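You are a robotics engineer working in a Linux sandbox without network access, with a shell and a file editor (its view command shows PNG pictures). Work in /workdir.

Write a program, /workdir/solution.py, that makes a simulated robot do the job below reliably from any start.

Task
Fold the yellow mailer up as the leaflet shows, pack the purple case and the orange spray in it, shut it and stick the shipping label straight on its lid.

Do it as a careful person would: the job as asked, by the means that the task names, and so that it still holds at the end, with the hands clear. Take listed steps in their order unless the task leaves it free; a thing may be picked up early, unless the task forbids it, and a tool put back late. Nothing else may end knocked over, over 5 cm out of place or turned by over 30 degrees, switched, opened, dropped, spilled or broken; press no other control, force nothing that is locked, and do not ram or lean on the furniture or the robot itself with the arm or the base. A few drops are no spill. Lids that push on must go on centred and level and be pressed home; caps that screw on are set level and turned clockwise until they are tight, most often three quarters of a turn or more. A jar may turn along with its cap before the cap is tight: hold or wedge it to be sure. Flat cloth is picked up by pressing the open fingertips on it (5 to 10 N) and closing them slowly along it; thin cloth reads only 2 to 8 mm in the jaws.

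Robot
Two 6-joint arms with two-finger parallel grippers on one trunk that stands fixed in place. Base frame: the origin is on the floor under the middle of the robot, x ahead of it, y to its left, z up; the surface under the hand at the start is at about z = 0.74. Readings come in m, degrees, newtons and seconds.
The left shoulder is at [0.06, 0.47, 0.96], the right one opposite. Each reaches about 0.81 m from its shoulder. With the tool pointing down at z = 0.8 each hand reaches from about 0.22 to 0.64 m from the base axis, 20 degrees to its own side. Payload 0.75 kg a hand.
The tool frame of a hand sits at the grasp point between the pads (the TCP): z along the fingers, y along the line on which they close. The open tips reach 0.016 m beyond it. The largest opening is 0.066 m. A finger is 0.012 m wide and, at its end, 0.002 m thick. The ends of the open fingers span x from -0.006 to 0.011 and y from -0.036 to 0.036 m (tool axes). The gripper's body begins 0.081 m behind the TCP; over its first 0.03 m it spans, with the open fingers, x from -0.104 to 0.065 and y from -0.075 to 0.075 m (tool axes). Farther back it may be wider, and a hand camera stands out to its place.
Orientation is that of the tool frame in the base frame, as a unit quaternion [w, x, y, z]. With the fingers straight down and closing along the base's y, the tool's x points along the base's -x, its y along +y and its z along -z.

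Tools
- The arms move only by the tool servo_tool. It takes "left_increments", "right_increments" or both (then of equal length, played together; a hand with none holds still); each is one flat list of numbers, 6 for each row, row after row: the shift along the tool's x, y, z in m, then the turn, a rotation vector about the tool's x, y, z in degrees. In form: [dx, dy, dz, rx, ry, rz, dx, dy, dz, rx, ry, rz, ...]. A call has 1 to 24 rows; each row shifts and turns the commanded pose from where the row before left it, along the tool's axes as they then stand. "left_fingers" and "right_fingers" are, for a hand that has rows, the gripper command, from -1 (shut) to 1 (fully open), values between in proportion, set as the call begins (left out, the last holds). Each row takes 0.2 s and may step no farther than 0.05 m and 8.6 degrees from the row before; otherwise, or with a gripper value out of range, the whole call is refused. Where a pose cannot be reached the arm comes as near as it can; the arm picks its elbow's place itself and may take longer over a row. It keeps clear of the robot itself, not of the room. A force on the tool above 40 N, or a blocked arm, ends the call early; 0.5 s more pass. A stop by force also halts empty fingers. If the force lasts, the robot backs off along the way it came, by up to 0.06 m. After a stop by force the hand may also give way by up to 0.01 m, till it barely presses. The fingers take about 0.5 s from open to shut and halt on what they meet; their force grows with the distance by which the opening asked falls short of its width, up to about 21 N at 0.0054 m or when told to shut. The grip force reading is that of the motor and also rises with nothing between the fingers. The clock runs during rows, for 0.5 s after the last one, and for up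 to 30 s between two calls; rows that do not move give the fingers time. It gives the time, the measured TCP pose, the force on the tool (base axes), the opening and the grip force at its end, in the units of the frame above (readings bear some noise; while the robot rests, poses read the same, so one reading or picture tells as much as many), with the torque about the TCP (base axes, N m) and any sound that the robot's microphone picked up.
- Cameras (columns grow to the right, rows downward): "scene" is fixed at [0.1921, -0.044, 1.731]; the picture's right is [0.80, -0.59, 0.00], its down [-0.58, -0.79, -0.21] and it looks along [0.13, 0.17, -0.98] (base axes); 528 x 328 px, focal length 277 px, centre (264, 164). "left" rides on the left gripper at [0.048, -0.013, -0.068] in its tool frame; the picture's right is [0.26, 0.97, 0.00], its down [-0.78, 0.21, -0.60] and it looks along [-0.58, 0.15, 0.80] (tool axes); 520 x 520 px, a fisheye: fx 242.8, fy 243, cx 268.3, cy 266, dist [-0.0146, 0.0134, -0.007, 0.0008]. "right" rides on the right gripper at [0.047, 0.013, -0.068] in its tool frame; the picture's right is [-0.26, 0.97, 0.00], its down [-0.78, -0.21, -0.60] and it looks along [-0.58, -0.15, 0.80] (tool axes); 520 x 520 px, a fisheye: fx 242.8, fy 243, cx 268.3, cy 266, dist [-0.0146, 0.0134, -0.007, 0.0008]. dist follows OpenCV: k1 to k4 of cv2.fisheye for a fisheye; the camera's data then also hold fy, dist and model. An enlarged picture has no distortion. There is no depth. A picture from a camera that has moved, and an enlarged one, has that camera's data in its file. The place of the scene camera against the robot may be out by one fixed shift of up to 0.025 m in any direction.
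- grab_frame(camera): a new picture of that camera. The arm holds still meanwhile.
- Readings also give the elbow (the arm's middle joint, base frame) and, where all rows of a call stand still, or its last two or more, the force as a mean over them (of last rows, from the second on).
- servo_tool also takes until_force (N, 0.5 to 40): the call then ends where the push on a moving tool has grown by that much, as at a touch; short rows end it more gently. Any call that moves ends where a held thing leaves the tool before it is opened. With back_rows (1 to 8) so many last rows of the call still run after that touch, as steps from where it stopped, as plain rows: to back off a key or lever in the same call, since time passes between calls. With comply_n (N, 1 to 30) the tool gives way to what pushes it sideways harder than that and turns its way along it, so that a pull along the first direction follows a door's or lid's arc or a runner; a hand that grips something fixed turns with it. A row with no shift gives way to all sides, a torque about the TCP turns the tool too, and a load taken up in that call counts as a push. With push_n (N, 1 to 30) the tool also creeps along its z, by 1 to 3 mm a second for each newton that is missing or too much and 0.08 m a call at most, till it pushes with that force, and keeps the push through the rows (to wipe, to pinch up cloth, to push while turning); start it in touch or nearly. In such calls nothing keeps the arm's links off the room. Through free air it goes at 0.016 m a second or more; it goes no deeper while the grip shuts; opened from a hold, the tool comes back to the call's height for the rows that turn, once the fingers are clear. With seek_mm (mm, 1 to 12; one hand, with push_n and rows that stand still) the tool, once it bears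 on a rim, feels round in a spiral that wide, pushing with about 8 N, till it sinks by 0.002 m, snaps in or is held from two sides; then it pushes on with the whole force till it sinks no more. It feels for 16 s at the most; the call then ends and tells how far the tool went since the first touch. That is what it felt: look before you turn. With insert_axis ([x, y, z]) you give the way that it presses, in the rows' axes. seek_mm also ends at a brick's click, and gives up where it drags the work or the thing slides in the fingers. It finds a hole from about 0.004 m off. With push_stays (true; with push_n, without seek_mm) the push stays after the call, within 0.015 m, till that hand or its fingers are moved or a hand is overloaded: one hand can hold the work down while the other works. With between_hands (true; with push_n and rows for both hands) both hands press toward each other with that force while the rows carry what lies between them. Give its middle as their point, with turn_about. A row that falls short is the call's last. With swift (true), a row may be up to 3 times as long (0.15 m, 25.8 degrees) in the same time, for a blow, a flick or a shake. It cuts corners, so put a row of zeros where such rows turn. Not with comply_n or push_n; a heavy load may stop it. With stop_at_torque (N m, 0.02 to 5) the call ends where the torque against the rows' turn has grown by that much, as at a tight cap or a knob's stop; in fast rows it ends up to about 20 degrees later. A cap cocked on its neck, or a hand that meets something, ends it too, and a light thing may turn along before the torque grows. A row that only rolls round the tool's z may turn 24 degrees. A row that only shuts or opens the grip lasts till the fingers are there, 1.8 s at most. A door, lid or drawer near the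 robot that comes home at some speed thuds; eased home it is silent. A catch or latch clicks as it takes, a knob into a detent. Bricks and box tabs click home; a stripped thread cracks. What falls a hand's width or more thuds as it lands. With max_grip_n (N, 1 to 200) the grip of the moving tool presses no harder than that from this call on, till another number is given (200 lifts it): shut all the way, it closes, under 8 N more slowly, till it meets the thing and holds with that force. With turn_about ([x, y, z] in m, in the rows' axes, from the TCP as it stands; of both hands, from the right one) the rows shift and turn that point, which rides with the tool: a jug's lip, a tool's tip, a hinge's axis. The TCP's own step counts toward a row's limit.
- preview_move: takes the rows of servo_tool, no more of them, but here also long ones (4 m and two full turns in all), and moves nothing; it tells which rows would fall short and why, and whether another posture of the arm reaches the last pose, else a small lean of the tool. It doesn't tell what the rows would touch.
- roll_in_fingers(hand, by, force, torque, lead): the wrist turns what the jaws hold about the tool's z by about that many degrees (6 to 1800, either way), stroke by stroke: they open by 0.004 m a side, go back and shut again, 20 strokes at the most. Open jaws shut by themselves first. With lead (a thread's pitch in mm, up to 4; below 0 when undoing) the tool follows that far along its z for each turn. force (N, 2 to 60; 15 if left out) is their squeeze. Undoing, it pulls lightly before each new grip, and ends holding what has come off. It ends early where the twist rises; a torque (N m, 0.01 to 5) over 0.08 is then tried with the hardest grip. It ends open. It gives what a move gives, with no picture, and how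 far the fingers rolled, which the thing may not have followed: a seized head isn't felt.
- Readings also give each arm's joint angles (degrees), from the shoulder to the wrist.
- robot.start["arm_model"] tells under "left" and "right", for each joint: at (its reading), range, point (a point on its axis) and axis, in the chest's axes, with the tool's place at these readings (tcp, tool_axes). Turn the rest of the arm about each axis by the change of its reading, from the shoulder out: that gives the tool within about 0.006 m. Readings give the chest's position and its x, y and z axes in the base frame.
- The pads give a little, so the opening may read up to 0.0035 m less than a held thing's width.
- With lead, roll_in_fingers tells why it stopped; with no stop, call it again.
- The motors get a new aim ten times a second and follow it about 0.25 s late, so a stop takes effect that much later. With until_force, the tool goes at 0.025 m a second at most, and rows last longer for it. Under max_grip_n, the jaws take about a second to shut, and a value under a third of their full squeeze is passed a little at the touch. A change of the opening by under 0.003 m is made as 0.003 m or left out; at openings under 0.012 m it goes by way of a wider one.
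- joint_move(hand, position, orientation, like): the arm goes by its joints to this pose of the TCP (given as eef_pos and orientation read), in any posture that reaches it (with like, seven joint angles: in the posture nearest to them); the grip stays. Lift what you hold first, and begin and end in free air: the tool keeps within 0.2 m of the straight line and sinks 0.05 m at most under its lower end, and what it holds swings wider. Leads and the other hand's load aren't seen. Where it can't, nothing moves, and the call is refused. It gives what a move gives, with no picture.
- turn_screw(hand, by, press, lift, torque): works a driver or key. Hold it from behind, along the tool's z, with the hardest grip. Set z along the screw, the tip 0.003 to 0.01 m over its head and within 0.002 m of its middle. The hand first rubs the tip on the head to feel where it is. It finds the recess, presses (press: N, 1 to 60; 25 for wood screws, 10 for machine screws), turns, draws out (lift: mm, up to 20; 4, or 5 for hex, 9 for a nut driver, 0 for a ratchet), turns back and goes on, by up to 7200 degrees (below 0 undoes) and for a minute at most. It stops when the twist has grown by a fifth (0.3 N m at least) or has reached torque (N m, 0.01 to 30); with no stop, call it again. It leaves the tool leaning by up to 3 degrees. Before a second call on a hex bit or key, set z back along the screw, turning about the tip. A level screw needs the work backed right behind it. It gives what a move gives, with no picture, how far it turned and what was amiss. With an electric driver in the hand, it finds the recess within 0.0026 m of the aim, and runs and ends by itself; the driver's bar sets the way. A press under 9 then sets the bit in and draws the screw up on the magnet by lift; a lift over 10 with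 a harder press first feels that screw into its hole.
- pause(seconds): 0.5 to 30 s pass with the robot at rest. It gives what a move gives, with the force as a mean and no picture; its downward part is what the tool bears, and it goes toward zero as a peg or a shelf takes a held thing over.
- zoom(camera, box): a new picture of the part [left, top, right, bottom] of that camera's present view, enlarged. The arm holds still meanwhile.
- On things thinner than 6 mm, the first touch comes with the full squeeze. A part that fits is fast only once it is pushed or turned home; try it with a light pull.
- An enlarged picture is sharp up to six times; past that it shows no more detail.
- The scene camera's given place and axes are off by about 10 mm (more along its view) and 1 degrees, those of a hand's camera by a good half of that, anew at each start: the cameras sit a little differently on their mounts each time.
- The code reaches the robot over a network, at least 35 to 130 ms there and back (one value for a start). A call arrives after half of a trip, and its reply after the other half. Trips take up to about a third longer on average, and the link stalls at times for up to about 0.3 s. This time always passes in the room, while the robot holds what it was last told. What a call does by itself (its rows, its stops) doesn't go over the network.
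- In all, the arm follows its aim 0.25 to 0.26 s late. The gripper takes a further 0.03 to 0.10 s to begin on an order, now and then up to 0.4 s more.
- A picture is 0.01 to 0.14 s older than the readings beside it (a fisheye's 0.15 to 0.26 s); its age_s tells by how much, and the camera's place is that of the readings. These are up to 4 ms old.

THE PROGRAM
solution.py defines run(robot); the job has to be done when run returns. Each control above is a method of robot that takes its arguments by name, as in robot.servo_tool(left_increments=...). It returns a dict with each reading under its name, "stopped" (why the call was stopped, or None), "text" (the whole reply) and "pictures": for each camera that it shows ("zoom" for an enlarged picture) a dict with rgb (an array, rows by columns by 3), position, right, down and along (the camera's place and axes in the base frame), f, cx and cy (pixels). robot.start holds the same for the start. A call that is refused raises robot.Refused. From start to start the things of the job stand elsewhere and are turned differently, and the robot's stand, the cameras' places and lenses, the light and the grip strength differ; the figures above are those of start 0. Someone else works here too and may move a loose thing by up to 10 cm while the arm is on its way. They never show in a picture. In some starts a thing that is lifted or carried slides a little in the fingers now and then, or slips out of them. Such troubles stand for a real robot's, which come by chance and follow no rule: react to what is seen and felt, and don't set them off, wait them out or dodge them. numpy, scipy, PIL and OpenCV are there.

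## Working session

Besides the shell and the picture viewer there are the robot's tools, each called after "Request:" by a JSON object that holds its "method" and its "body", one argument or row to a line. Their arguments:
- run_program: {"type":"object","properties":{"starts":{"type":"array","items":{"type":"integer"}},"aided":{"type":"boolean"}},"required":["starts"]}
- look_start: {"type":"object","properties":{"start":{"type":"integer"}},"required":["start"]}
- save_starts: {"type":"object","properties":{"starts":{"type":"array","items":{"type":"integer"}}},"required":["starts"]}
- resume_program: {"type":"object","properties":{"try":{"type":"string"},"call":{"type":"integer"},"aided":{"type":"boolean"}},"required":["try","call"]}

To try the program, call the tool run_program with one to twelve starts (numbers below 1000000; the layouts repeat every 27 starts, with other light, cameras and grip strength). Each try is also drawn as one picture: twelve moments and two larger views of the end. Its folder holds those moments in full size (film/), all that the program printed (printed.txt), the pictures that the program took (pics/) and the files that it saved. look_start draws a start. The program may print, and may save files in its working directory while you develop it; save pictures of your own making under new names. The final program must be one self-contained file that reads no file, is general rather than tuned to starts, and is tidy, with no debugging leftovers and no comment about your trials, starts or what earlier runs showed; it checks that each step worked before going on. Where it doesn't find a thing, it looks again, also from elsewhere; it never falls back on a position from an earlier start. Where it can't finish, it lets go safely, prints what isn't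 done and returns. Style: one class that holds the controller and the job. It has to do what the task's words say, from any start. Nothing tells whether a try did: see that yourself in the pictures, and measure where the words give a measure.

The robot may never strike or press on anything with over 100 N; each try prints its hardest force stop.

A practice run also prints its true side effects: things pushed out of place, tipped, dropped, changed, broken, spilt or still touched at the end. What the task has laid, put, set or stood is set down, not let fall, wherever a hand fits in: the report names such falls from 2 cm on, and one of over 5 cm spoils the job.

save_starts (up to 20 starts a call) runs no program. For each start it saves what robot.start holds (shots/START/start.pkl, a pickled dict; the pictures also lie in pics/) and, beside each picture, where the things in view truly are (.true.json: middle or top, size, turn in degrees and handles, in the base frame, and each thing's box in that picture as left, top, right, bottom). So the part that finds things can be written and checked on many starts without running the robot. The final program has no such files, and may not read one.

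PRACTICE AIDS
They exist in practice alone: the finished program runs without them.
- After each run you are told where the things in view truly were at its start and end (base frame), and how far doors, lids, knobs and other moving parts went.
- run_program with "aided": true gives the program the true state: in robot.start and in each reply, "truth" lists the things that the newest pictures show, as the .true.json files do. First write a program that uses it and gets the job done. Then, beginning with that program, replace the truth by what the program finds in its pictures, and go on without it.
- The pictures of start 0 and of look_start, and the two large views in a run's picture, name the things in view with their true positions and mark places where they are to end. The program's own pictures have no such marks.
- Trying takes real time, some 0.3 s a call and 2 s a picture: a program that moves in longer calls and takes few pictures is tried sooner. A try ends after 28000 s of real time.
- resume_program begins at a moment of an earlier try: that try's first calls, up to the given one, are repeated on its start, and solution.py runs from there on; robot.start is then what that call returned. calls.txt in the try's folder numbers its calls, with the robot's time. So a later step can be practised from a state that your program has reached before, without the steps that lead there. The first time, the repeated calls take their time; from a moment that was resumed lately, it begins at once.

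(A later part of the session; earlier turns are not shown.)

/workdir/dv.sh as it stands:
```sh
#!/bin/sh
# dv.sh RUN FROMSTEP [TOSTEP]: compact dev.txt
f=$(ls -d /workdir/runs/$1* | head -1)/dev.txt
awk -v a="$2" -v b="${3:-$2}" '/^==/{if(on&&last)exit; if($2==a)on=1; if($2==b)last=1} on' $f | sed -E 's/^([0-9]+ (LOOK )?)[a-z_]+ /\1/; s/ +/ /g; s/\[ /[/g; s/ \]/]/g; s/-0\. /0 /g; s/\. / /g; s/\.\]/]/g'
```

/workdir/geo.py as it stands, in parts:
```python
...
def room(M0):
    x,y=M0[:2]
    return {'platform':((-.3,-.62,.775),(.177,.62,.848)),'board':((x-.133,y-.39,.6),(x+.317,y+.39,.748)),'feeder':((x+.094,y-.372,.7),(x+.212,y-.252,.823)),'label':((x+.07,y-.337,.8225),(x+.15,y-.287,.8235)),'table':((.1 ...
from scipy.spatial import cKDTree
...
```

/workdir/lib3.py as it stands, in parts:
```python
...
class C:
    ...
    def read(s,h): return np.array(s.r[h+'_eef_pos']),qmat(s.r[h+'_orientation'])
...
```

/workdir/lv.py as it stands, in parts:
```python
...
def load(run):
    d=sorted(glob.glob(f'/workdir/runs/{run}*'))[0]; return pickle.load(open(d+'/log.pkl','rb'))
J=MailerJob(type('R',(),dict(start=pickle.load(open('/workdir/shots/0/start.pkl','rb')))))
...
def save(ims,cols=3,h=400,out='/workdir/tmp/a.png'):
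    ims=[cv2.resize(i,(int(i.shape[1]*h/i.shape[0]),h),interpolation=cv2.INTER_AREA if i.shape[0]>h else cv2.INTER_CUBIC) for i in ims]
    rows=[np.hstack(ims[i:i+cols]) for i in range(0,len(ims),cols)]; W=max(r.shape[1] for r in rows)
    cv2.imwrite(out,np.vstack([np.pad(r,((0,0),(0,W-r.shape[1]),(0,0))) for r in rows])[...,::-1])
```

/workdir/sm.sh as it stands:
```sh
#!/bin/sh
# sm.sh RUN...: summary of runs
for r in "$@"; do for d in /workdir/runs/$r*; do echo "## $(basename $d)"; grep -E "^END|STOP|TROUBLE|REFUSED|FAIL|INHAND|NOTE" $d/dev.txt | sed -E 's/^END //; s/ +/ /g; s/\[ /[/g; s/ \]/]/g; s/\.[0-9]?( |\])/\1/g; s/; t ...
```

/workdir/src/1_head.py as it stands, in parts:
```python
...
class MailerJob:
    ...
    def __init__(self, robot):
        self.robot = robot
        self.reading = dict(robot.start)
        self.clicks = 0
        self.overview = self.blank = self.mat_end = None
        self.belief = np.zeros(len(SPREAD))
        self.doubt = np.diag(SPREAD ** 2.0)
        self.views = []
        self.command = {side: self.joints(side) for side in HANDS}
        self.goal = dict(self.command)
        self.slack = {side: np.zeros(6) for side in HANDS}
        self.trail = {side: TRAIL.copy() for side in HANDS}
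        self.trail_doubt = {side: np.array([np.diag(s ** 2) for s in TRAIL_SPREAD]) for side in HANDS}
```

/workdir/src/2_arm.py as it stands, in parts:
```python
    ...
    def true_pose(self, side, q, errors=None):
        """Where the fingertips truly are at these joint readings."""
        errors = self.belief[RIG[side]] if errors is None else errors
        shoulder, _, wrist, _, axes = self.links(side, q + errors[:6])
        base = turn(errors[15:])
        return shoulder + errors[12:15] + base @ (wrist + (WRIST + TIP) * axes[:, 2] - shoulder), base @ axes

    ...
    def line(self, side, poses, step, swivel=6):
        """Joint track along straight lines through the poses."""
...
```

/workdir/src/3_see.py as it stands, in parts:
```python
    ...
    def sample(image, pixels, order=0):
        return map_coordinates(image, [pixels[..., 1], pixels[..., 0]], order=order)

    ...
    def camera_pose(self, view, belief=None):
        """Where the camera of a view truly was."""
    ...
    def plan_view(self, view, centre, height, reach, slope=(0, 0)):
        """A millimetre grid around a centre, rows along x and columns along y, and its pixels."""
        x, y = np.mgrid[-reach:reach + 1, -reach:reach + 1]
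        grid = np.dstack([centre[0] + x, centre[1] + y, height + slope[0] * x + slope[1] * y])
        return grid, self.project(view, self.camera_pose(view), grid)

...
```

Request:
{"method": "run_program", "body": {
  "starts": [13,10,8],
  "aided": true
}}

```text
start 13: the program ran to its end; ended at 446 s after 231 calls; force stops 0; side effects: tee basket was pushed out of place; picture: runs/079_start13/film.png
truly, at the start (base frame, m): yellow mailer middle [0.25, 0.076, 0.749], turned -90.0 degrees; purple case middle [0.445, 0.456, 0.759], turned -8.0 degrees; yellow mailer inside top [0.254, 0.076, 0.751], turned -90.0 degrees; orange spray middle [0.489, 0.348, 0.765], turned -96.0 degrees; shipping label middle [0.36, -0.236, 0.823], turned -90.0 degrees; yellow mailer right back ear middle [0.339, -0.035, 0.749], turned to 0.0 degrees (shut 90.0, open 0.0); yellow mailer back wall middle [0.341, 0.076, 0.749], turned to -0.0 degrees (shut 90.0, open 0.0); packing board middle [0.342, 0.076, 0.744], turned -90.0 degrees; yellow mailer right lid wing middle [0.43, -0.024, 0.749], turned to 0.0 degrees (shut 90.0, open 0.0); yellow mailer lid middle [0.429, 0.076, 0.749], turned to 0.0 degrees (shut 90.0, open 0.0); yellow mailer right outer wall middle [0.25, -0.044, 0.749], turned to -0.0 degrees (shut 90.0, open 0.0); yellow mailer right wall top middle [0.25, -0.079, 0.749], turned to 0.0 degrees (shut 90.0, open 0.0); yellow mailer right inner wall middle [0.25, -0.113, 0.749], turned to 0.0 degrees (shut 90.0, open 0.0); yellow mailer tuck flap middle [0.515, 0.076, 0.749], turned to 0.0 degrees (shut 90.0, open 0.0); yellow mailer left back ear middle [0.339, 0.187, 0.749], turned to 0.0 degrees (shut 90.0, open 0.0); yellow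 mailer left lid wing middle [0.43, 0.176, 0.749], turned to 0.0 degrees (shut 90.0, open 0.0)
truly, at the end (base frame, m): yellow mailer middle [0.386, 0.083, 0.749], turned -93.0 degrees; purple case middle [0.445, 0.456, 0.759], turned -9.0 degrees; yellow mailer inside top [0.39, 0.083, 0.751], turned -93.0 degrees; orange spray middle [0.49, 0.348, 0.765], turned -96.0 degrees; shipping label middle [0.36, -0.236, 0.823], turned -90.0 degrees; yellow mailer right front ear middle [0.305, -0.018, 0.78], turned to -42.5 degrees (shut 90.0, open 0.0); yellow mailer right wall top middle [0.379, -0.072, 0.75], turned to 0.8 degrees (shut 90.0, open 0.0); yellow mailer right inner wall middle [0.377, -0.106, 0.75], turned to 0.7 degrees (shut 90.0, open 0.0); yellow mailer right outer wall middle [0.381, -0.037, 0.749], turned to 0.0 degrees (shut 90.0, open 0.0); yellow mailer right lid wing middle [0.479, -0.022, 0.861], turned to -0.0 degrees (shut 90.0, open 0.0); yellow mailer left inner wall middle [0.396, 0.272, 0.75], turned to -0.0 degrees (shut 90.0, open 0.0); yellow mailer right back ear middle [0.446, -0.031, 0.779], turned to -6.0 degrees (shut 90.0, open 0.0); yellow mailer left wall top middle [0.394, 0.237, 0.75], turned to 0.9 degrees (shut 90.0, open 0.0); yellow mailer left outer wall middle [0.392, 0.203, 0.75], turned to 0.0 degrees (shut 90.0, open 0.0); yellow mailer front wall middle [0.328, 0.086, 0.781], turned to 90.7 degrees (shut 90.0, open 0.0); yellow mailer left front ear middle [0.358, 0.172, 0.779], turned to 83.3 degrees (shut 90.0, open 0.0)
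truly, parts that move: yellow mailer right back ear turns from 90 (shut) to 0 (open) degrees: 0 at the start, -40.9 to 4.8 on the way, -6 at the end; yellow mailer back wall turns from 90 (shut) to 0 (open) degrees: -0 at the start, -0 to 151.2 on the way, 84.2 at the end; yellow mailer right lid wing turns from 90 (shut) to 0 (open) degrees: 0 at the start, -0.1 to 0 on the way, -0 at the end; yellow mailer lid turns from 90 (shut) to 0 (open) degrees: 0 at the start, -55.3 to 12.1 on the way, -27.2 at the end; yellow mailer right outer wall turns from 90 (shut) to 0 (open) degrees: -0 at the start, -0.1 to 8.2 on the way, 0 at the end; yellow mailer right wall top turns from 90 (shut) to 0 (open) degrees: 0 at the start, 0 to 2.9 on the way, 0.8 at the end; yellow mailer right inner wall turns from 90 (shut) to 0 (open) degrees: 0 at the start, 0 to 2.5 on the way, 0.7 at the end; yellow mailer tuck flap turns from 90 (shut) to 0 (open) degrees: 0 at the start, -4 to 4.6 on the way, -0.4 at the end
Stopped: the left flap lies too low to get under it. Not done: close left side, fold right ears, close right side, pack case, pack spray, fold tuck, fold left wing, fold right wing, shut lid, stick label

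start 10: the program ran to its end; ended at 322 s after 169 calls; force stops 0; side effects: order box right back ear is still touched; picture: runs/079_start10/film.png
truly, at the start (base frame, m): yellow mailer middle [0.35, 0.126, 0.749], turned -90.0 degrees; purple case middle [0.416, 0.429, 0.759], turned 64.0 degrees; yellow mailer inside top [0.354, 0.126, 0.751], turned -90.0 degrees; orange spray middle [0.572, 0.485, 0.765], turned 80.0 degrees; shipping label middle [0.46, -0.186, 0.823], turned -90.0 degrees; yellow mailer right outer wall middle [0.35, 0.006, 0.749], turned to 0.0 degrees (shut 90.0, open 0.0); yellow mailer right wall top middle [0.35, -0.029, 0.749], turned to -0.0 degrees (shut 90.0, open 0.0); yellow mailer right inner wall middle [0.35, -0.063, 0.749], turned to -0.0 degrees (shut 90.0, open 0.0); yellow mailer right back ear middle [0.439, 0.015, 0.749], turned to 0.0 degrees (shut 90.0, open 0.0); yellow mailer right front ear middle [0.261, 0.015, 0.749], turned to -0.0 degrees (shut 90.0, open 0.0); yellow mailer back wall middle [0.441, 0.126, 0.749], turned to -0.0 degrees (shut 90.0, open 0.0); yellow mailer front wall middle [0.26, 0.126, 0.749], turned to 0.0 degrees (shut 90.0, open 0.0); packing board middle [0.442, 0.126, 0.744], turned -90.0 degrees; yellow mailer right lid wing middle [0.53, 0.026, 0.749], turned to 0.0 degrees (shut 90.0, open 0.0); label feeder middle [0.503, -0.186, 0.785], turned -90.0 degrees; yellow mailer lid middle [0.529, 0.126, 0.749], turned to 0.0 degrees (shut 90.0, open 0.0)
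truly, at the end (base frame, m): yellow mailer middle [0.391, 0.132, 0.756], turned -95.0 degrees; purple case middle [0.416, 0.429, 0.759], turned 64.0 degrees; yellow mailer inside top [0.395, 0.132, 0.758], turned -95.0 degrees; orange spray middle [0.572, 0.485, 0.765], turned 80.0 degrees; shipping label middle [0.46, -0.186, 0.823], turned -90.0 degrees; yellow mailer right back ear middle [0.438, 0.017, 0.794], turned to -0.0 degrees (shut 90.0, open 0.0); yellow mailer right outer wall middle [0.381, 0.013, 0.758], turned to 0.7 degrees (shut 90.0, open 0.0); yellow mailer right lid wing middle [0.462, 0.026, 0.879], turned to -0.0 degrees (shut 90.0, open 0.0); yellow mailer right wall top middle [0.378, -0.022, 0.758], turned to 0.6 degrees (shut 90.0, open 0.0); yellow mailer right inner wall middle [0.374, -0.056, 0.759], turned to -0.0 degrees (shut 90.0, open 0.0); yellow mailer left lid wing middle [0.48, 0.226, 0.878], turned to -0.0 degrees (shut 90.0, open 0.0); yellow mailer back wall middle [0.448, 0.128, 0.794], turned to 87.3 degrees (shut 90.0, open 0.0); yellow mailer right front ear middle [0.306, 0.035, 0.781], turned to -40.6 degrees (shut 90.0, open 0.0); packing board middle [0.442, 0.126, 0.744], turned -90.0 degrees; yellow mailer left inner wall middle [0.408, 0.321, 0.757], turned to -0.0 degrees (shut 90.0, open 0.0); yellow mailer left back ear middle [0.464, 0.237, 0.793], turned to -12.8 degrees (shut 90.0, open 0.0)
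truly, parts that move: yellow mailer right outer wall turns from 90 (shut) to 0 (open) degrees: 0 at the start, -0.1 to 1 on the way, 0.7 at the end; yellow mailer right wall top turns from 90 (shut) to 0 (open) degrees: -0 at the start, -0 to 0.7 on the way, 0.6 at the end; yellow mailer right inner wall turns from 90 (shut) to 0 (open) degrees: -0 at the start, -0 to -0 on the way, -0 at the end; yellow mailer right back ear turns from 90 (shut) to 0 (open) degrees: 0 at the start, -27.8 to 0.9 on the way, -0 at the end; yellow mailer right front ear turns from 90 (shut) to 0 (open) degrees: -0 at the start, -72.7 to 0.1 on the way, -40.6 at the end; yellow mailer back wall turns from 90 (shut) to 0 (open) degrees: -0 at the start, -0 to 147.8 on the way, 87.3 at the end; yellow mailer front wall turns from 90 (shut) to 0 (open) degrees: 0 at the start, 0 to 160.9 on the way, 95.8 at the end; yellow mailer right lid wing turns from 90 (shut) to 0 (open) degrees: 0 at the start, -0.1 to 0 on the way, -0 at the end
Stopped: the mailer does not look as it should. Not done: lean lid, fold left ears, crease left side, close left side, fold right ears, close right side, pack case, pack spray, fold tuck, fold left wing, fold right wing, shut lid, stick label

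start 8: the program ran to its end; ended at 437 s after 220 calls; force stops 0; side effects: tee basket was pushed out of place; picture: runs/079_start8/film.png
truly, at the start (base frame, m): yellow mailer middle [0.3, 0.176, 0.749], turned -90.0 degrees; purple case middle [0.331, 0.505, 0.759], turned 106.0 degrees; yellow mailer inside top [0.304, 0.176, 0.751], turned -90.0 degrees; orange spray middle [0.537, 0.471, 0.765], turned 31.0 degrees; shipping label middle [0.41, -0.136, 0.823], turned -90.0 degrees; yellow mailer right wall top middle [0.3, 0.021, 0.749], turned to -0.0 degrees (shut 90.0, open 0.0); yellow mailer right outer wall middle [0.3, 0.056, 0.749], turned to 0.0 degrees (shut 90.0, open 0.0); yellow mailer right inner wall middle [0.3, -0.013, 0.749], turned to -0.0 degrees (shut 90.0, open 0.0); yellow mailer right front ear middle [0.211, 0.065, 0.749], turned to -0.0 degrees (shut 90.0, open 0.0); yellow mailer right back ear middle [0.389, 0.065, 0.749], turned to 0.0 degrees (shut 90.0, open 0.0); yellow mailer left inner wall middle [0.3, 0.365, 0.749], turned to -0.0 degrees (shut 90.0, open 0.0); yellow mailer left wall top middle [0.3, 0.331, 0.749], turned to -0.0 degrees (shut 90.0, open 0.0); yellow mailer left outer wall middle [0.3, 0.296, 0.749], turned to 0.0 degrees (shut 90.0, open 0.0); yellow mailer left back ear middle [0.389, 0.287, 0.749], turned to 0.0 degrees (shut 90.0, open 0.0); yellow mailer front wall middle [0.21, 0.176, 0.749], turned to 0.0 degrees (shut 90.0, open 0.0); yellow mailer back wall middle [0.391, 0.176, 0.749], turned to -0.0 degrees (shut 90.0, open 0.0)
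truly, at the end (base frame, m): yellow mailer middle [0.382, 0.174, 0.75], turned -93.0 degrees; purple case middle [0.331, 0.505, 0.759], turned 106.0 degrees; yellow mailer inside top [0.386, 0.174, 0.751], turned -93.0 degrees; orange spray middle [0.538, 0.471, 0.765], turned 31.0 degrees; shipping label middle [0.41, -0.136, 0.823], turned -90.0 degrees; yellow mailer right front ear middle [0.3, 0.074, 0.78], turned to -43.8 degrees (shut 90.0, open 0.0); yellow mailer right wall top middle [0.375, 0.019, 0.75], turned to 0.8 degrees (shut 90.0, open 0.0); yellow mailer right inner wall middle [0.373, -0.015, 0.75], turned to -0.0 degrees (shut 90.0, open 0.0); yellow mailer right outer wall middle [0.376, 0.054, 0.75], turned to 0.2 degrees (shut 90.0, open 0.0); yellow mailer left inner wall middle [0.391, 0.363, 0.75], turned to -0.0 degrees (shut 90.0, open 0.0); yellow mailer right back ear middle [0.441, 0.06, 0.779], turned to -4.8 degrees (shut 90.0, open 0.0); yellow mailer right lid wing middle [0.476, 0.069, 0.86], turned to -0.0 degrees (shut 90.0, open 0.0); yellow mailer left wall top middle [0.39, 0.329, 0.75], turned to 1.1 degrees (shut 90.0, open 0.0); yellow mailer left outer wall middle [0.388, 0.294, 0.75], turned to -0.0 degrees (shut 90.0, open 0.0); yellow mailer front wall middle [0.324, 0.177, 0.781], turned to 90.6 degrees (shut 90.0, open 0.0); yellow mailer left front ear middle [0.354, 0.264, 0.779], turned to 82.9 degrees (shut 90.0, open 0.0)
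truly, parts that move: yellow mailer right wall top turns from 90 (shut) to 0 (open) degrees: -0 at the start, -0 to 0.8 on the way, 0.8 at the end; yellow mailer right outer wall turns from 90 (shut) to 0 (open) degrees: 0 at the start, -0.1 to 1.4 on the way, 0.2 at the end; yellow mailer right inner wall turns from 90 (shut) to 0 (open) degrees: -0 at the start, -0 to -0 on the way, -0 at the end; yellow mailer right front ear turns from 90 (shut) to 0 (open) degrees: -0 at the start, -76.3 to 0.1 on the way, -43.8 at the end; yellow mailer right back ear turns from 90 (shut) to 0 (open) degrees: 0 at the start, -37.2 to 2.6 on the way, -4.8 at the end; yellow mailer left inner wall turns from 90 (shut) to 0 (open) degrees: -0 at the start, -0 to -0 on the way, -0 at the end; yellow mailer left wall top turns from 90 (shut) to 0 (open) degrees: -0 at the start, -0 to 1.1 on the way, 1.1 at the end; yellow mailer left outer wall turns from 90 (shut) to 0 (open) degrees: 0 at the start, -0.1 to 0.6 on the way, -0 at the end
Stopped: the left flap lies too low to get under it. Not done: close left side, fold right ears, close right side, pack case, pack spray, fold tuck, fold left wing, fold right wing, shut lid, stick label
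```

```bash
cd /workdir && sh sm.sh 079; f() { sh dv.sh $1 $2 $3 | cut -c1-170; }; f 079_start10 raise_front lean_lid | grep -v "^1[01][0-9] l.*op6[56].*\]$" | sed -E 's/ M\[[^]]*\]//g' | tail -42; f 079_start8 crease_left_side | sed -E 's/ F\[[^]]*\]//g' | head -7; cat shots/8/pics/*.true.json | python3 -c "
import sys,re,json
print(set(re.findall(r'\"name\": \"([^\"]*)\"',sys.stdin.read())))" | sed 's/yellow mailer[^,]*,//g'
```

```text
## 079_start10
calibrate 54 t90 [350 126 0];slide_out 63 t103 [388 133 -3];crease_front 76 t142 [383 131 -4] F=38;crease_back 88 t163 [386 136 -4] B=42;square_up 98 t183 [388 135 -3] B=40;raise_front 126 t239 [389 130 -4] Rfe=-41 F=96 Lfe=-41;raise_back 150 t289 [387 130 -3] Rbe=-13 B=88 Lbe=-13;166 LOOK lean_lid FAIL 4.6s [391 128 -3] err [-4 -2 1] B=92/88 lid=-26 tuck=0;169 LOOK lean_lid FAIL 4.9s [391 128 -3] err [-4 -2 1] B=92/87 lid=-26 tuck=0;TROUBLE 169 the mailer does not look as it should;lean_lid 169 t316 [391 132 -5] Rbe=-0 lid=-29;

## 079_start13
calibrate 54 t89 [250 76 0];slide_out 63 t102 [296 80 -2];crease_front 88 t156 [343 92 -2] B=17 F=34;crease_back 100 t176 [346 93 -3] B=43;square_up 109 t193 [381 91 0] B=40;raise_front 137 t249 [384 86 -1] Rfe=-42 F=97 Lfe=-42;raise_back 161 t300 [384 86 -1] Rbe=-20 B=90 lid=-3 Lbe=-20;lean_lid 183 t331 [386 85 -2] Rbe=-6 B=85 lid=-27;fold_left_ears 217 t421 [386 85 -2] Lbe=83 F=92 Lfe=83;crease_left_side 231 t446 [386 83 -3];TROUBLE 231 the left flap lies too low to get under it;close_left_side 231 t446 [386 83 -3];

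## 079_start8
calibrate 54 t93 [300 176 0];slide_out 63 t107 [343 187 -4];crease_front 76 t146 [338 185 -5] F=38;crease_back 88 t163 [341 186 -5] B=43;square_up 98 t182 [377 183 0];raise_front 126 t233 [382 179 -2] Rfe=-44 F=97 Lfe=-44;raise_back 150 t285 [382 179 -2] Rbe=-19 Lbe=-19 B=90;lean_lid 172 t318 [380 177 -3] Rbe=-5 B=84 lid=-28;fold_left_ears 206 t411 [378 176 -3] Lbe=83 F=92 Lfe=83;crease_left_side 220 t437 [382 174 -3];TROUBLE 220 the left flap lies too low to get under it;close_left_side 220 t437 [382 174 -3];

115 l[17 -45 38] e[-6 -11 10] F[-16 8 17] op66.0 Rfe=-30 Lfe=-30
116 l[18 -46 38] e[-6 -12 11] F[-13 4 17] op66.0 F=150 Rfe=-33 Lfe=-33
117 l[19 -47 37] e[-6 -12 12] F[-14 5 18] op66.0 Rfe=-38 Lfe=-38
118 l[19 -47 36] e[-6 -13 13] F[-14 4 18] op66.0 F=154 Rfe=-44 Lfe=-44
122 l[-63 -37 117] e[0 2 -1] F[0 0 -8] op66.0 Rfe=-41 F=96 Lfe=-41
125 LOOK 0.76 6.2s [395 132.1 -4.1] err [-0.9 0.5 0.3] F=96/96 B=39/40 Lfe=-41/-41 Rfe=-41/-41
126 r[23 -126 30] e[1 0 0]f F[7 10 -8] op39.6
END raise_front 126 t239 [389 130 -4] Rfe=-41 F=96 Lfe=-41
== raise_back from call 126
127 l[-1 146 188] e[-1 0 -2]f F[8 -5 -3] op0.0
128 r[-26 -129 27] e[1 1 0]f F[9 10 -9] op49.7
129 r[-27 -131 7] e[4 8 17] F[2 3 14] op49.5
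132 LOOK 0.85 0.5s [393.4 128.7 -4.3] err [-0.5 0 0.1]
133 l[237 188 98] e[2 -2 5]f F[-20 -2 7] op0.0
134 l[238 58 87] e[1 2 1]f F[-2 1 -5] op0.0
136 l[25 15 42] e[4 1 5] F[4 0 8] op0.0 B=137 Rbe=-2 Lbe=-2
137 l[25 15 40] e[5 0 5] F[5 0 8] op0.0 Lbe=-4
138 l[24 15 39] e[5 0 5] F[6 0 9] op0.0 B=139 Rbe=-6 Lbe=-6
139 l[24 14 38] e[6 0 6] F[5 0 10] op0.0 Rbe=-7 Lbe=-7
140 l[23 14 37] e[6 0 6] F[7 -1 12] op0.0 B=141 Rbe=-9 Lbe=-9
141 l[23 14 36] e[7 0 7] F[8 0 12] op0.0 Rbe=-12 Lbe=-12
142 l[22 14 35] e[7 0 7] F[8 -2 14] op0.0 B=144 Rbe=-15 Lbe=-15
147 l[108 168 173] e[1 0 1] F[16 0 -4] op0.0 Rbe=-13 B=88 Lbe=-13
150 LOOK 0.85 0.5s [391.8 128.5 -3.9] err [-0.1 -0.1 -0.6] F=97/96 B=88/88 lid=0 Lbe=-12/-13 Rbe=-12/-13
END raise_back 150 t289 [387 130 -3] Rbe=-13 B=88 Lbe=-13
== lean_lid from call 150
151 r[-28 -135 41] e[0 -1 1]f F[7 9 -9] op49.7
152 r[59 -115 31] e[-2 -4 -8]f F[-10 -9 5] op59.6
153 r[60 -114 31] e[-1 -3 -8] F[-6 -4 4] op2.0 Rbe=1
154 r[57 -111 41] e[0 0 2] F[12 10 -7] op2.0 tilt5 Rbe=-2
155 l[48 150 208] e[1 0 -1]f F[12 -1 -8] op60.3 tilt4
156 l[48 50 210] e[1 0 1]f F[-10 3 4] op60.3 tilt5
157 l[49 48 210] e[2 -2 1] F[-10 3 4] op2.0 tilt5 Rbe=1
158 l[173 48 150] e[-2 -1 2] F[-18 2 6] op2.0 tilt3 lid=-55
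160 l[119 51 197] e[2 1 0] F[15 -1 -2] op2.0 tilt5 lid=-29
161 l[118 50 197] e[1 0 1] F[13 -1 -7] op44.0 tilt5
162 l[117 150 196] e[0 0 0] F[-13 0 3] op44.0 tilt5
163 l[40 197 133] e[0 -1 1]f F[13 1 -4] op44.0 tilt6
166 LOOK FAIL 4.6s [391.8 128.5 -3.9] err [-4.1 -2.1 1.4] B=92/88 lid=-26 tuck=0
169 LOOK FAIL 4.9s [391.8 128.5 -3.9] err [-4.1 -2.1 1.4] B=92/87 lid=-26 tuck=0
TROUBLE 169 the mailer does not look as it should
END lean_lid 169 t316 [391 132 -5] Rbe=-0 lid=-29
== crease_left_side from call 206
207 l[-12 139 22] e[0 1 0]f op29.8 M[0.1 0.4 -0.4]
208 l[-10 137 7] e[2 -2 7] op30.2 M[0.1 0.4 -0.4]
209 r[-56 -114 38] e[1 0 0]f op65.8 M[2.1 -0.6 -0.4] Rfe=-55
210 r[-58 -112 36] e[-1 1 -1] op0.0 M[2.1 -1.6 -0.4] Rfe=-44
211 r[-58 -8 183] e[-1 0 0] op0.0 M[3.1 -1.6 -0.4]
213 r[-57 -68 134] e[0 1 0] op0.0 M[4.1 -2.6 -0.4]
{' ' ' ' ' ' 'orange spray', ' ' 'shipping label', ' 'purple case', ' ' ' 'yellow mailer back wall'}
```

```bash
cd /workdir && python3 - <<'E'
from PIL import Image
ims=[Image.open(f'runs/079_start{n}/film.png').crop((0,0,1280,600)) for n in(8,13)]
W=Image.new('RGB',(1280,1200)); [W.paste(i,(0,600*k)) for k,i in enumerate(ims)]; W.save('tmp/a.png')
E
```

```text
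(no output)
```

View /workdir/tmp/a.png

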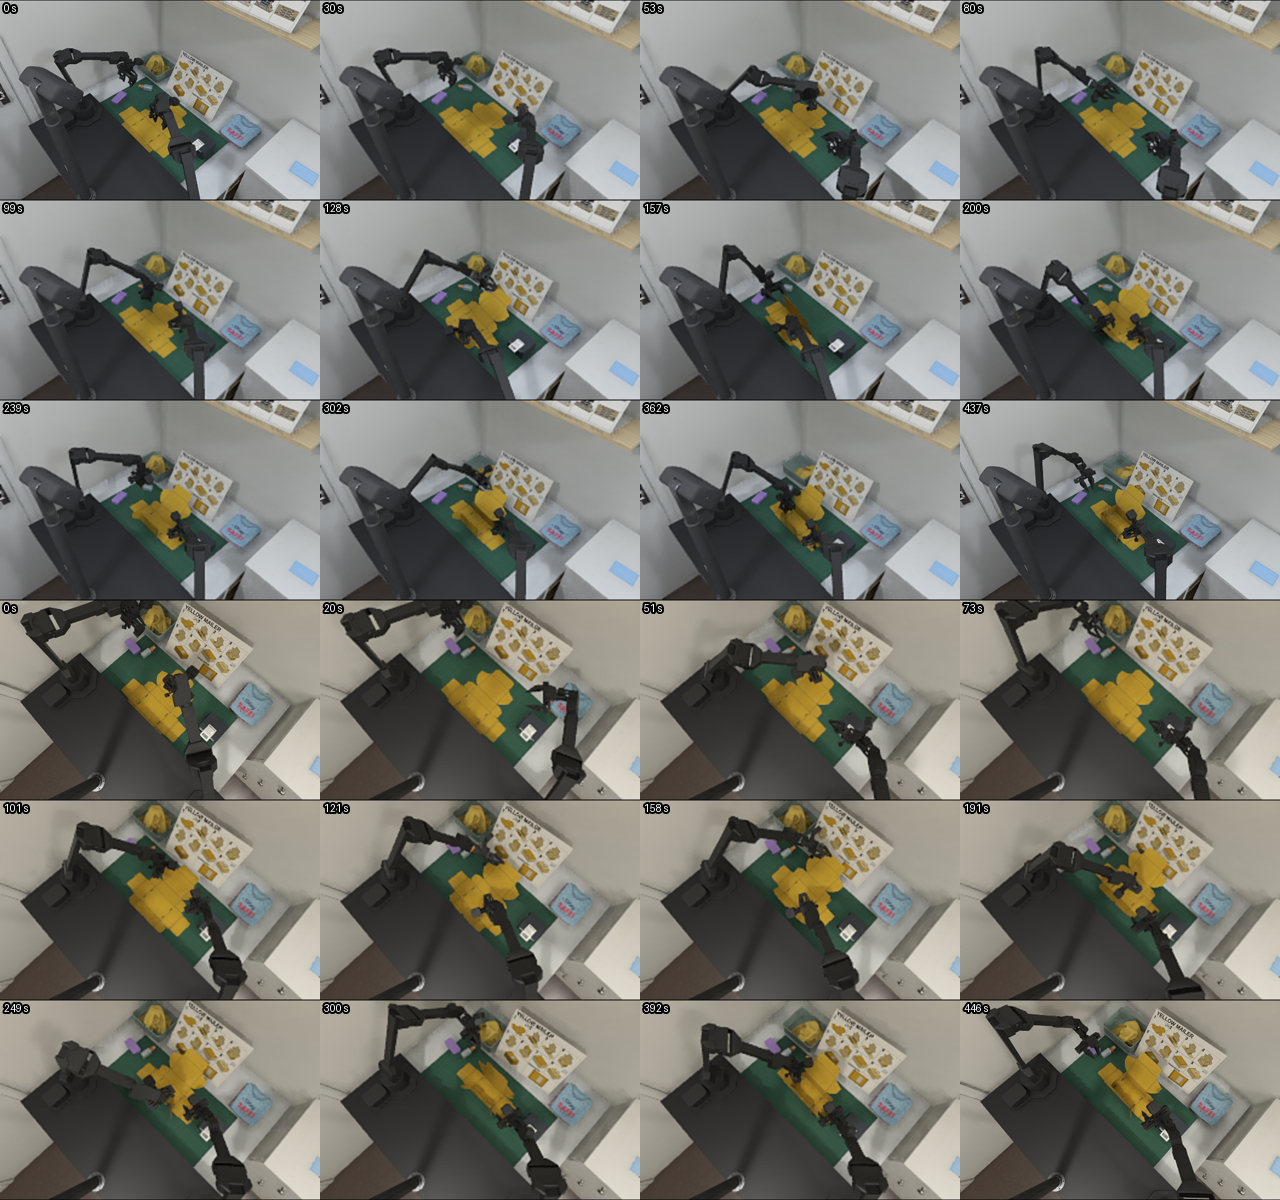

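```bash
cd /workdir; cat > tmp/t.py <<'E'
exec(open('/workdir/lv.py').read())
ims=[]
for run in('078_start0','079_start8','079_start13','079_start10'):
    S=pickle.load(open(f'/workdir/runs/{run}/snap_slide_out.pkl','rb')); J.belief=S['belief']; M=S['blank']
    for z in(740,830):
        grid,px=J.plan_view(S['overview'],M+[380,380],z,190); im=np.dstack([J.sample(S['overview']['rgb'][...,k],px,1) for k in range(3)])[::-1,::-1].copy()
        for k in range(200,600,50):
            p=190+380-k; cv2.line(im,(0,p),(6,p),(255,0,0)); cv2.putText(im,str(k),(8,p+4),0,.35,(255,0,0)); cv2.line(im,(p,375),(p,381),(255,0,0)); cv2.putText(im,str(k),(p-10,372),0,.35,(255,0,0))
            for j in range(200,600,50): cv2.circle(im,(p,570-j),1,(255,0,0))
        ims.append(im)
    print(M,J.camera_pose(S['overview'])[0])
save(ims[::2]+ims[1::2],4,381)
E
python3 tmp/t.py
```

```text
[301.3  79.1] [ 208.9  -49.8 1748.6]
[301.2 177.4] [-319.6 -664.  2089.6]
[247.6  76.9] [ 143.4  -95.  1754.7]
[354.8 124. ] [-134.9 -954.6 1951.6]
```

View /workdir/tmp/a.png

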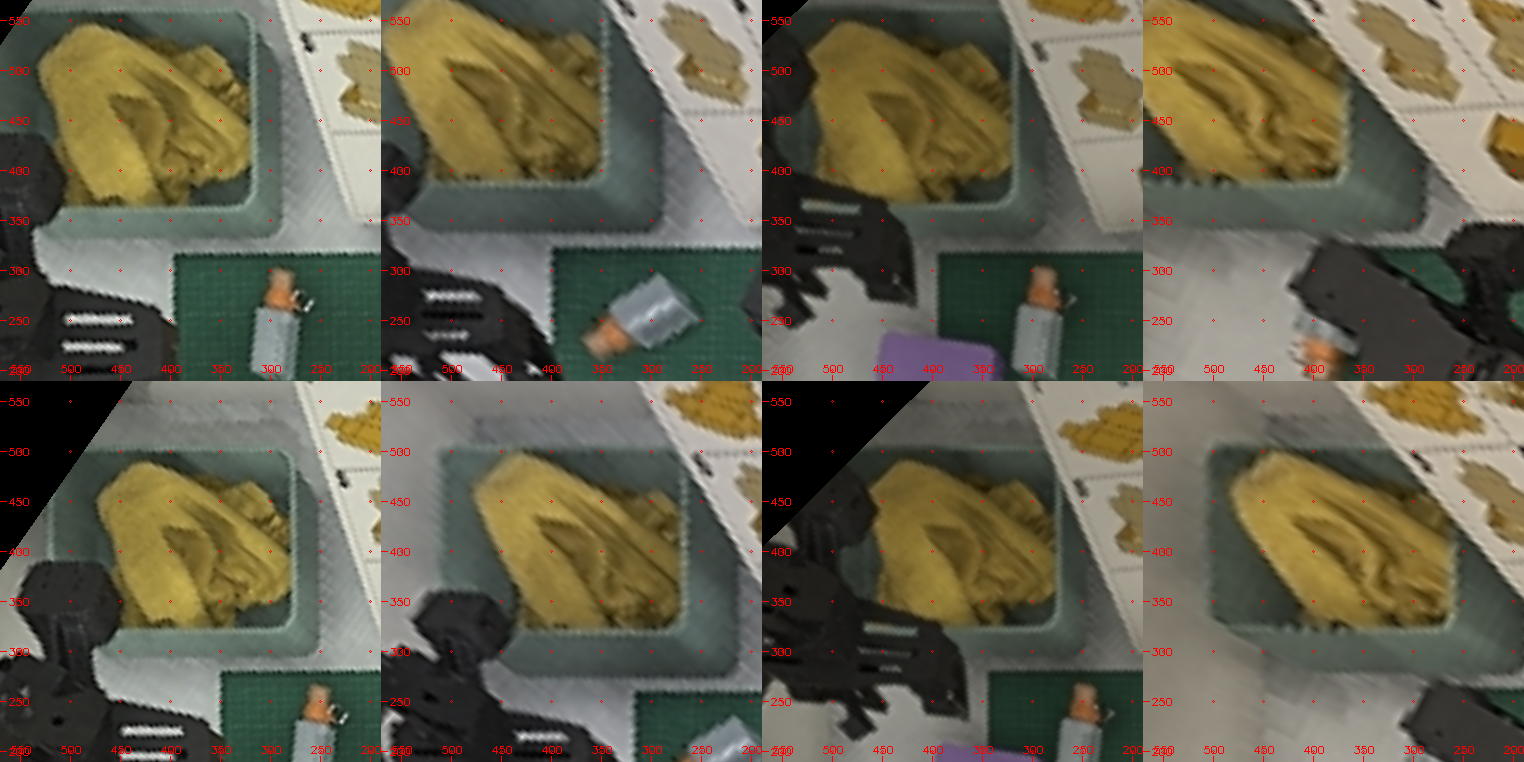

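```bash
cd /workdir; sed -i "s/'table':((.1,-.6,.6),(1,.7,.74))/'basket':((x+.322,y+.27,.7),(x+.51,y+.53,.835)),'table':((.1,-.6,.6),(1,.7,.74))/" geo.py && grep -o "'table'.*" geo.py | cut -c1-250; time python3 dry2.py 0 13 21 10 8 25 | cut -c1-420; sed -n '/__main__/,$p' dry2.py | cut -c1-250
```

```text
'table':((.1,-.6,.6),(1,.7,.74)),**{f'leaflet{i}':((x+.35+i*.015,y-.2,.7),(x+.6,y+.22,.745+i*.013)) for i in range(0,8)}}
slide_out r.q5=6@4[13 21]
crease_front r.mount/platform=3@4[0 13 21+] l.wrist/basket=7@15[13 21] r.lean=-1@2[8]
crease_back r.mount/platform=2@2[13 21 0+] l.rail/basket=-5@5[13 21]
raise_front r.body/feeder=-4@18[0 8] l.cam/r mount=2@6[21 8 10+]
raise_back l.rail/basket=-39@4[13 21 0+] l.body/basket=-23@5[21 13 8+] l.wrist/basket=-16@5[13 21 0+] l.f/basket=-9@5[13 21] l.cam/basket=2@5[21 13] l.rail/leaflet=5@5[21 13]
lean_lid r.f/Rw=2@14[8 10 25+]
fold_left_ears l.mount/Lw=2@6[0 10 25+] l.mount/lid=2@6[13 0 8+] l.f/F=0@6[10 25 13+] l.f/Lw=4@15[21 8 13+] l.body/Lw=7@15[21 8 13+]
crease_left_side r.jump=-25@10[21 8 10+] r.lean=-2@5[21]
close_left_side l.clamp=-73@4[21 8 13+] r.cam/feeder=2@26[8 0 10+] l.cam/case=8@4[10 8]
fold_right_ears r.cam/feeder=8@3[0 10 8+] r.lean=-6@2[21 8]
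close_right_side r.clamp=-77@3[0 13 10+] l.rail/r rail=-2@15[10 25 8+] r.lean=-3@18[21]
fold_tuck r.cam/feeder=8@4[21]
fold_left_wing r.cam/feeder=8@1[21]
shut_lid r.rail/feeder=3@4[10 25 8]
stick_label r.f/feeder=5@6[10 25 21+] l.f/r f=6@14[0 13 21+] l.mount/r f=6@25[0 13 21+] r.rail/feeder=5@10[21] r.body/feeder=6@11[21] r.rail/label=0@16[21]
if __name__=='__main__':
    R={}
    for n in [int(a) if a.isdigit() else a for a in sys.argv[1:] if a[0].isdigit()] or range(27):
        j=Dry(n); j.work()
        for k,v in j.rep.items(): R.setdefault(k,[]).append((v[0],n,v[1]))
    order=[f.__name__ for f in j.steps()]
    for st in order:
        o=[f"{k[1]}={min(v,key=lambda x:x[0])[0]:.0f}@{min(v,key=lambda x:x[0])[2]}["+' '.join(str(x[1]) for x in sorted(v,key=lambda x:x[0])[:3])+('+' if len(v)>3 else '')+']' for k,v in R.items() if k[0]==st]
        if o: print(st,*o)
real	1m33.732s
user	1m33.670s
sys	0m0.128s
```

```bash
cd /workdir && cat > tmp/t.py <<'E'
exec(open('/workdir/lv.py').read())
rows=[]
for d in sorted(glob.glob('/workdir/runs/079*'))+['/workdir/runs/078_start0']:
    L=pickle.load(open(d+'/log.pkl','rb'))
    for a,e in zip(L,L[1:]):
        for h,terms,dq,err in e.get('trail',[]):
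            p=J.true_pose(h,e['goal'][h])[0]; m=J.true_pose(h,e['goal'][h]+err)[0]-p; rows.append((np.linalg.norm(m),d[-11:],e['n'],e['stage'],h,m.round(),err.round(1),terms[:,0].round(1),(e['goal'][h]-a['goal'][h]).round()))
n=np.array([r[0] for r in rows]); print(len(n),np.percentile(n,[50,75,90,97]))
for r in sorted(rows,key=lambda r:-r[0])[:16]: print(*r[1:])
E
python3 tmp/t.py | sed -E 's/ +/ /g; s/\[ /[/g; s/\. / /g'
```

```text
293 [1.7 2.3 3.1 5.3]
079_start13 145 raise_back 1 [13 13 18.] [1.4 -1.4 -0.3 -0.4 -0.1 2.3] [-1 1 -1 -1 -1 -1.] [-14 3 -6 -7 -12 -3.]
/079_start8 133 raise_back 1 [3 -5 19.] [-0.5 -1.2 -0.9 -0.6 0.7 1 ] [1 1 -1 -1 1 1.] [34 63 -51 -80 20 2.]
079_start13 144 raise_back 1 [2 -5 18.] [-0.5 -1.3 -0.6 -0.6 0.6 1.3] [1 1 -1 -1 1 1.] [37 50 -31 -87 8 20.]
079_start10 152 lean_lid -1 [-2 -4 -8.] [-0.1 0.4 0.8 0.6 -0.3 -0.4] [-0.1 1 0.9 1 -1 -1 ] [-9 12 -22 -14 15 8.]
/079_start8 134 raise_back 1 [2 2 8.] [0.2 -1 0.2 0.4 -0.2 0.2] [-1 -1 1 -1 -1 1.] [-14 -2 5 -8 -12 2.]
/078_start0 406 shut_lid -1 [-3 3 7.] [0.3 -0.4 -0.4 -0.3 0.5 0.8] [1 -1 1 -1 -1 -1.] [9 -11 15 -19 -23 -16.]
/078_start0 131 lean_lid -1 [-3 -4 -4.] [-0.2 0.1 0.7 0 0.4 -0.2] [0.3 1 1 1 -1 -1 ] [-9 14 -26 -19 15 15.]
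079_start10 133 raise_back 1 [2 -2 5.] [-0.2 -0.4 -0.3 -0.2 -0.1 0.3] [1 1 -1 -1 1 1.] [34 58 -46 -83 12 4.]
/078_start0 405 shut_lid -1 [1 1 6.] [-0.1 -0.1 -0.7 0.1 0.3 0.6] [1 -1 1 -1 -1 -1.] [4 -18 24 -13 -1 -62.]
/078_start0 180 fold_left_ears 1 [-3 3 -3.] [0.2 -0.2 0.7 -0.5 0 0.7] [-1 -1 0.6 -1 1 1 ] [-3 -12 1 -4 11 3.]
079_start13 166 lean_lid 1 [-3 -2 -4.] [-0.2 0.4 0.2 0.3 -0 -0.2] [-1 -1 1 -1 1 1.] [-1 -9 27 -23 3 62.]
/078_start0 254 close_right_side 1 [-4 -2 1.] [-0.4 -0.5 0.5 -0.1 -0.2 -0.2] [1 -1 -1 -1 1 -1.] [1 -14 -4 -0 19 -1.]
079_start13 228 crease_left_side -1 [2 3 3.] [-0.1 0.1 -0.5 0.6 0.2 0.1] [1 -1 -1 -1 -1 1.] [-1 -19 -2 -47 -18 51.]
079_start13 204 fold_left_ears 1 [-2 1 -3.] [0 -0 0.8 -0.2 -0.5 0.6] [1 1 -1 1 1 1.] [0 29 -41 8 24 4.]
/078_start0 407 shut_lid -1 [-3 2 -1.] [0.4 0.1 -0.1 0.1 -0.1 -0.1] [1 1 1 1 -1 -1.] [3 -1 5 2 -7 -20.]
/078_start0 308 pack_spray 1 [-2 -3 -0.] [-0.4 -0.4 0.8 0 -0.6 -0.5] [1 1 -1 -1 1 1.] [5 25 -30 -2 10 12.]
```

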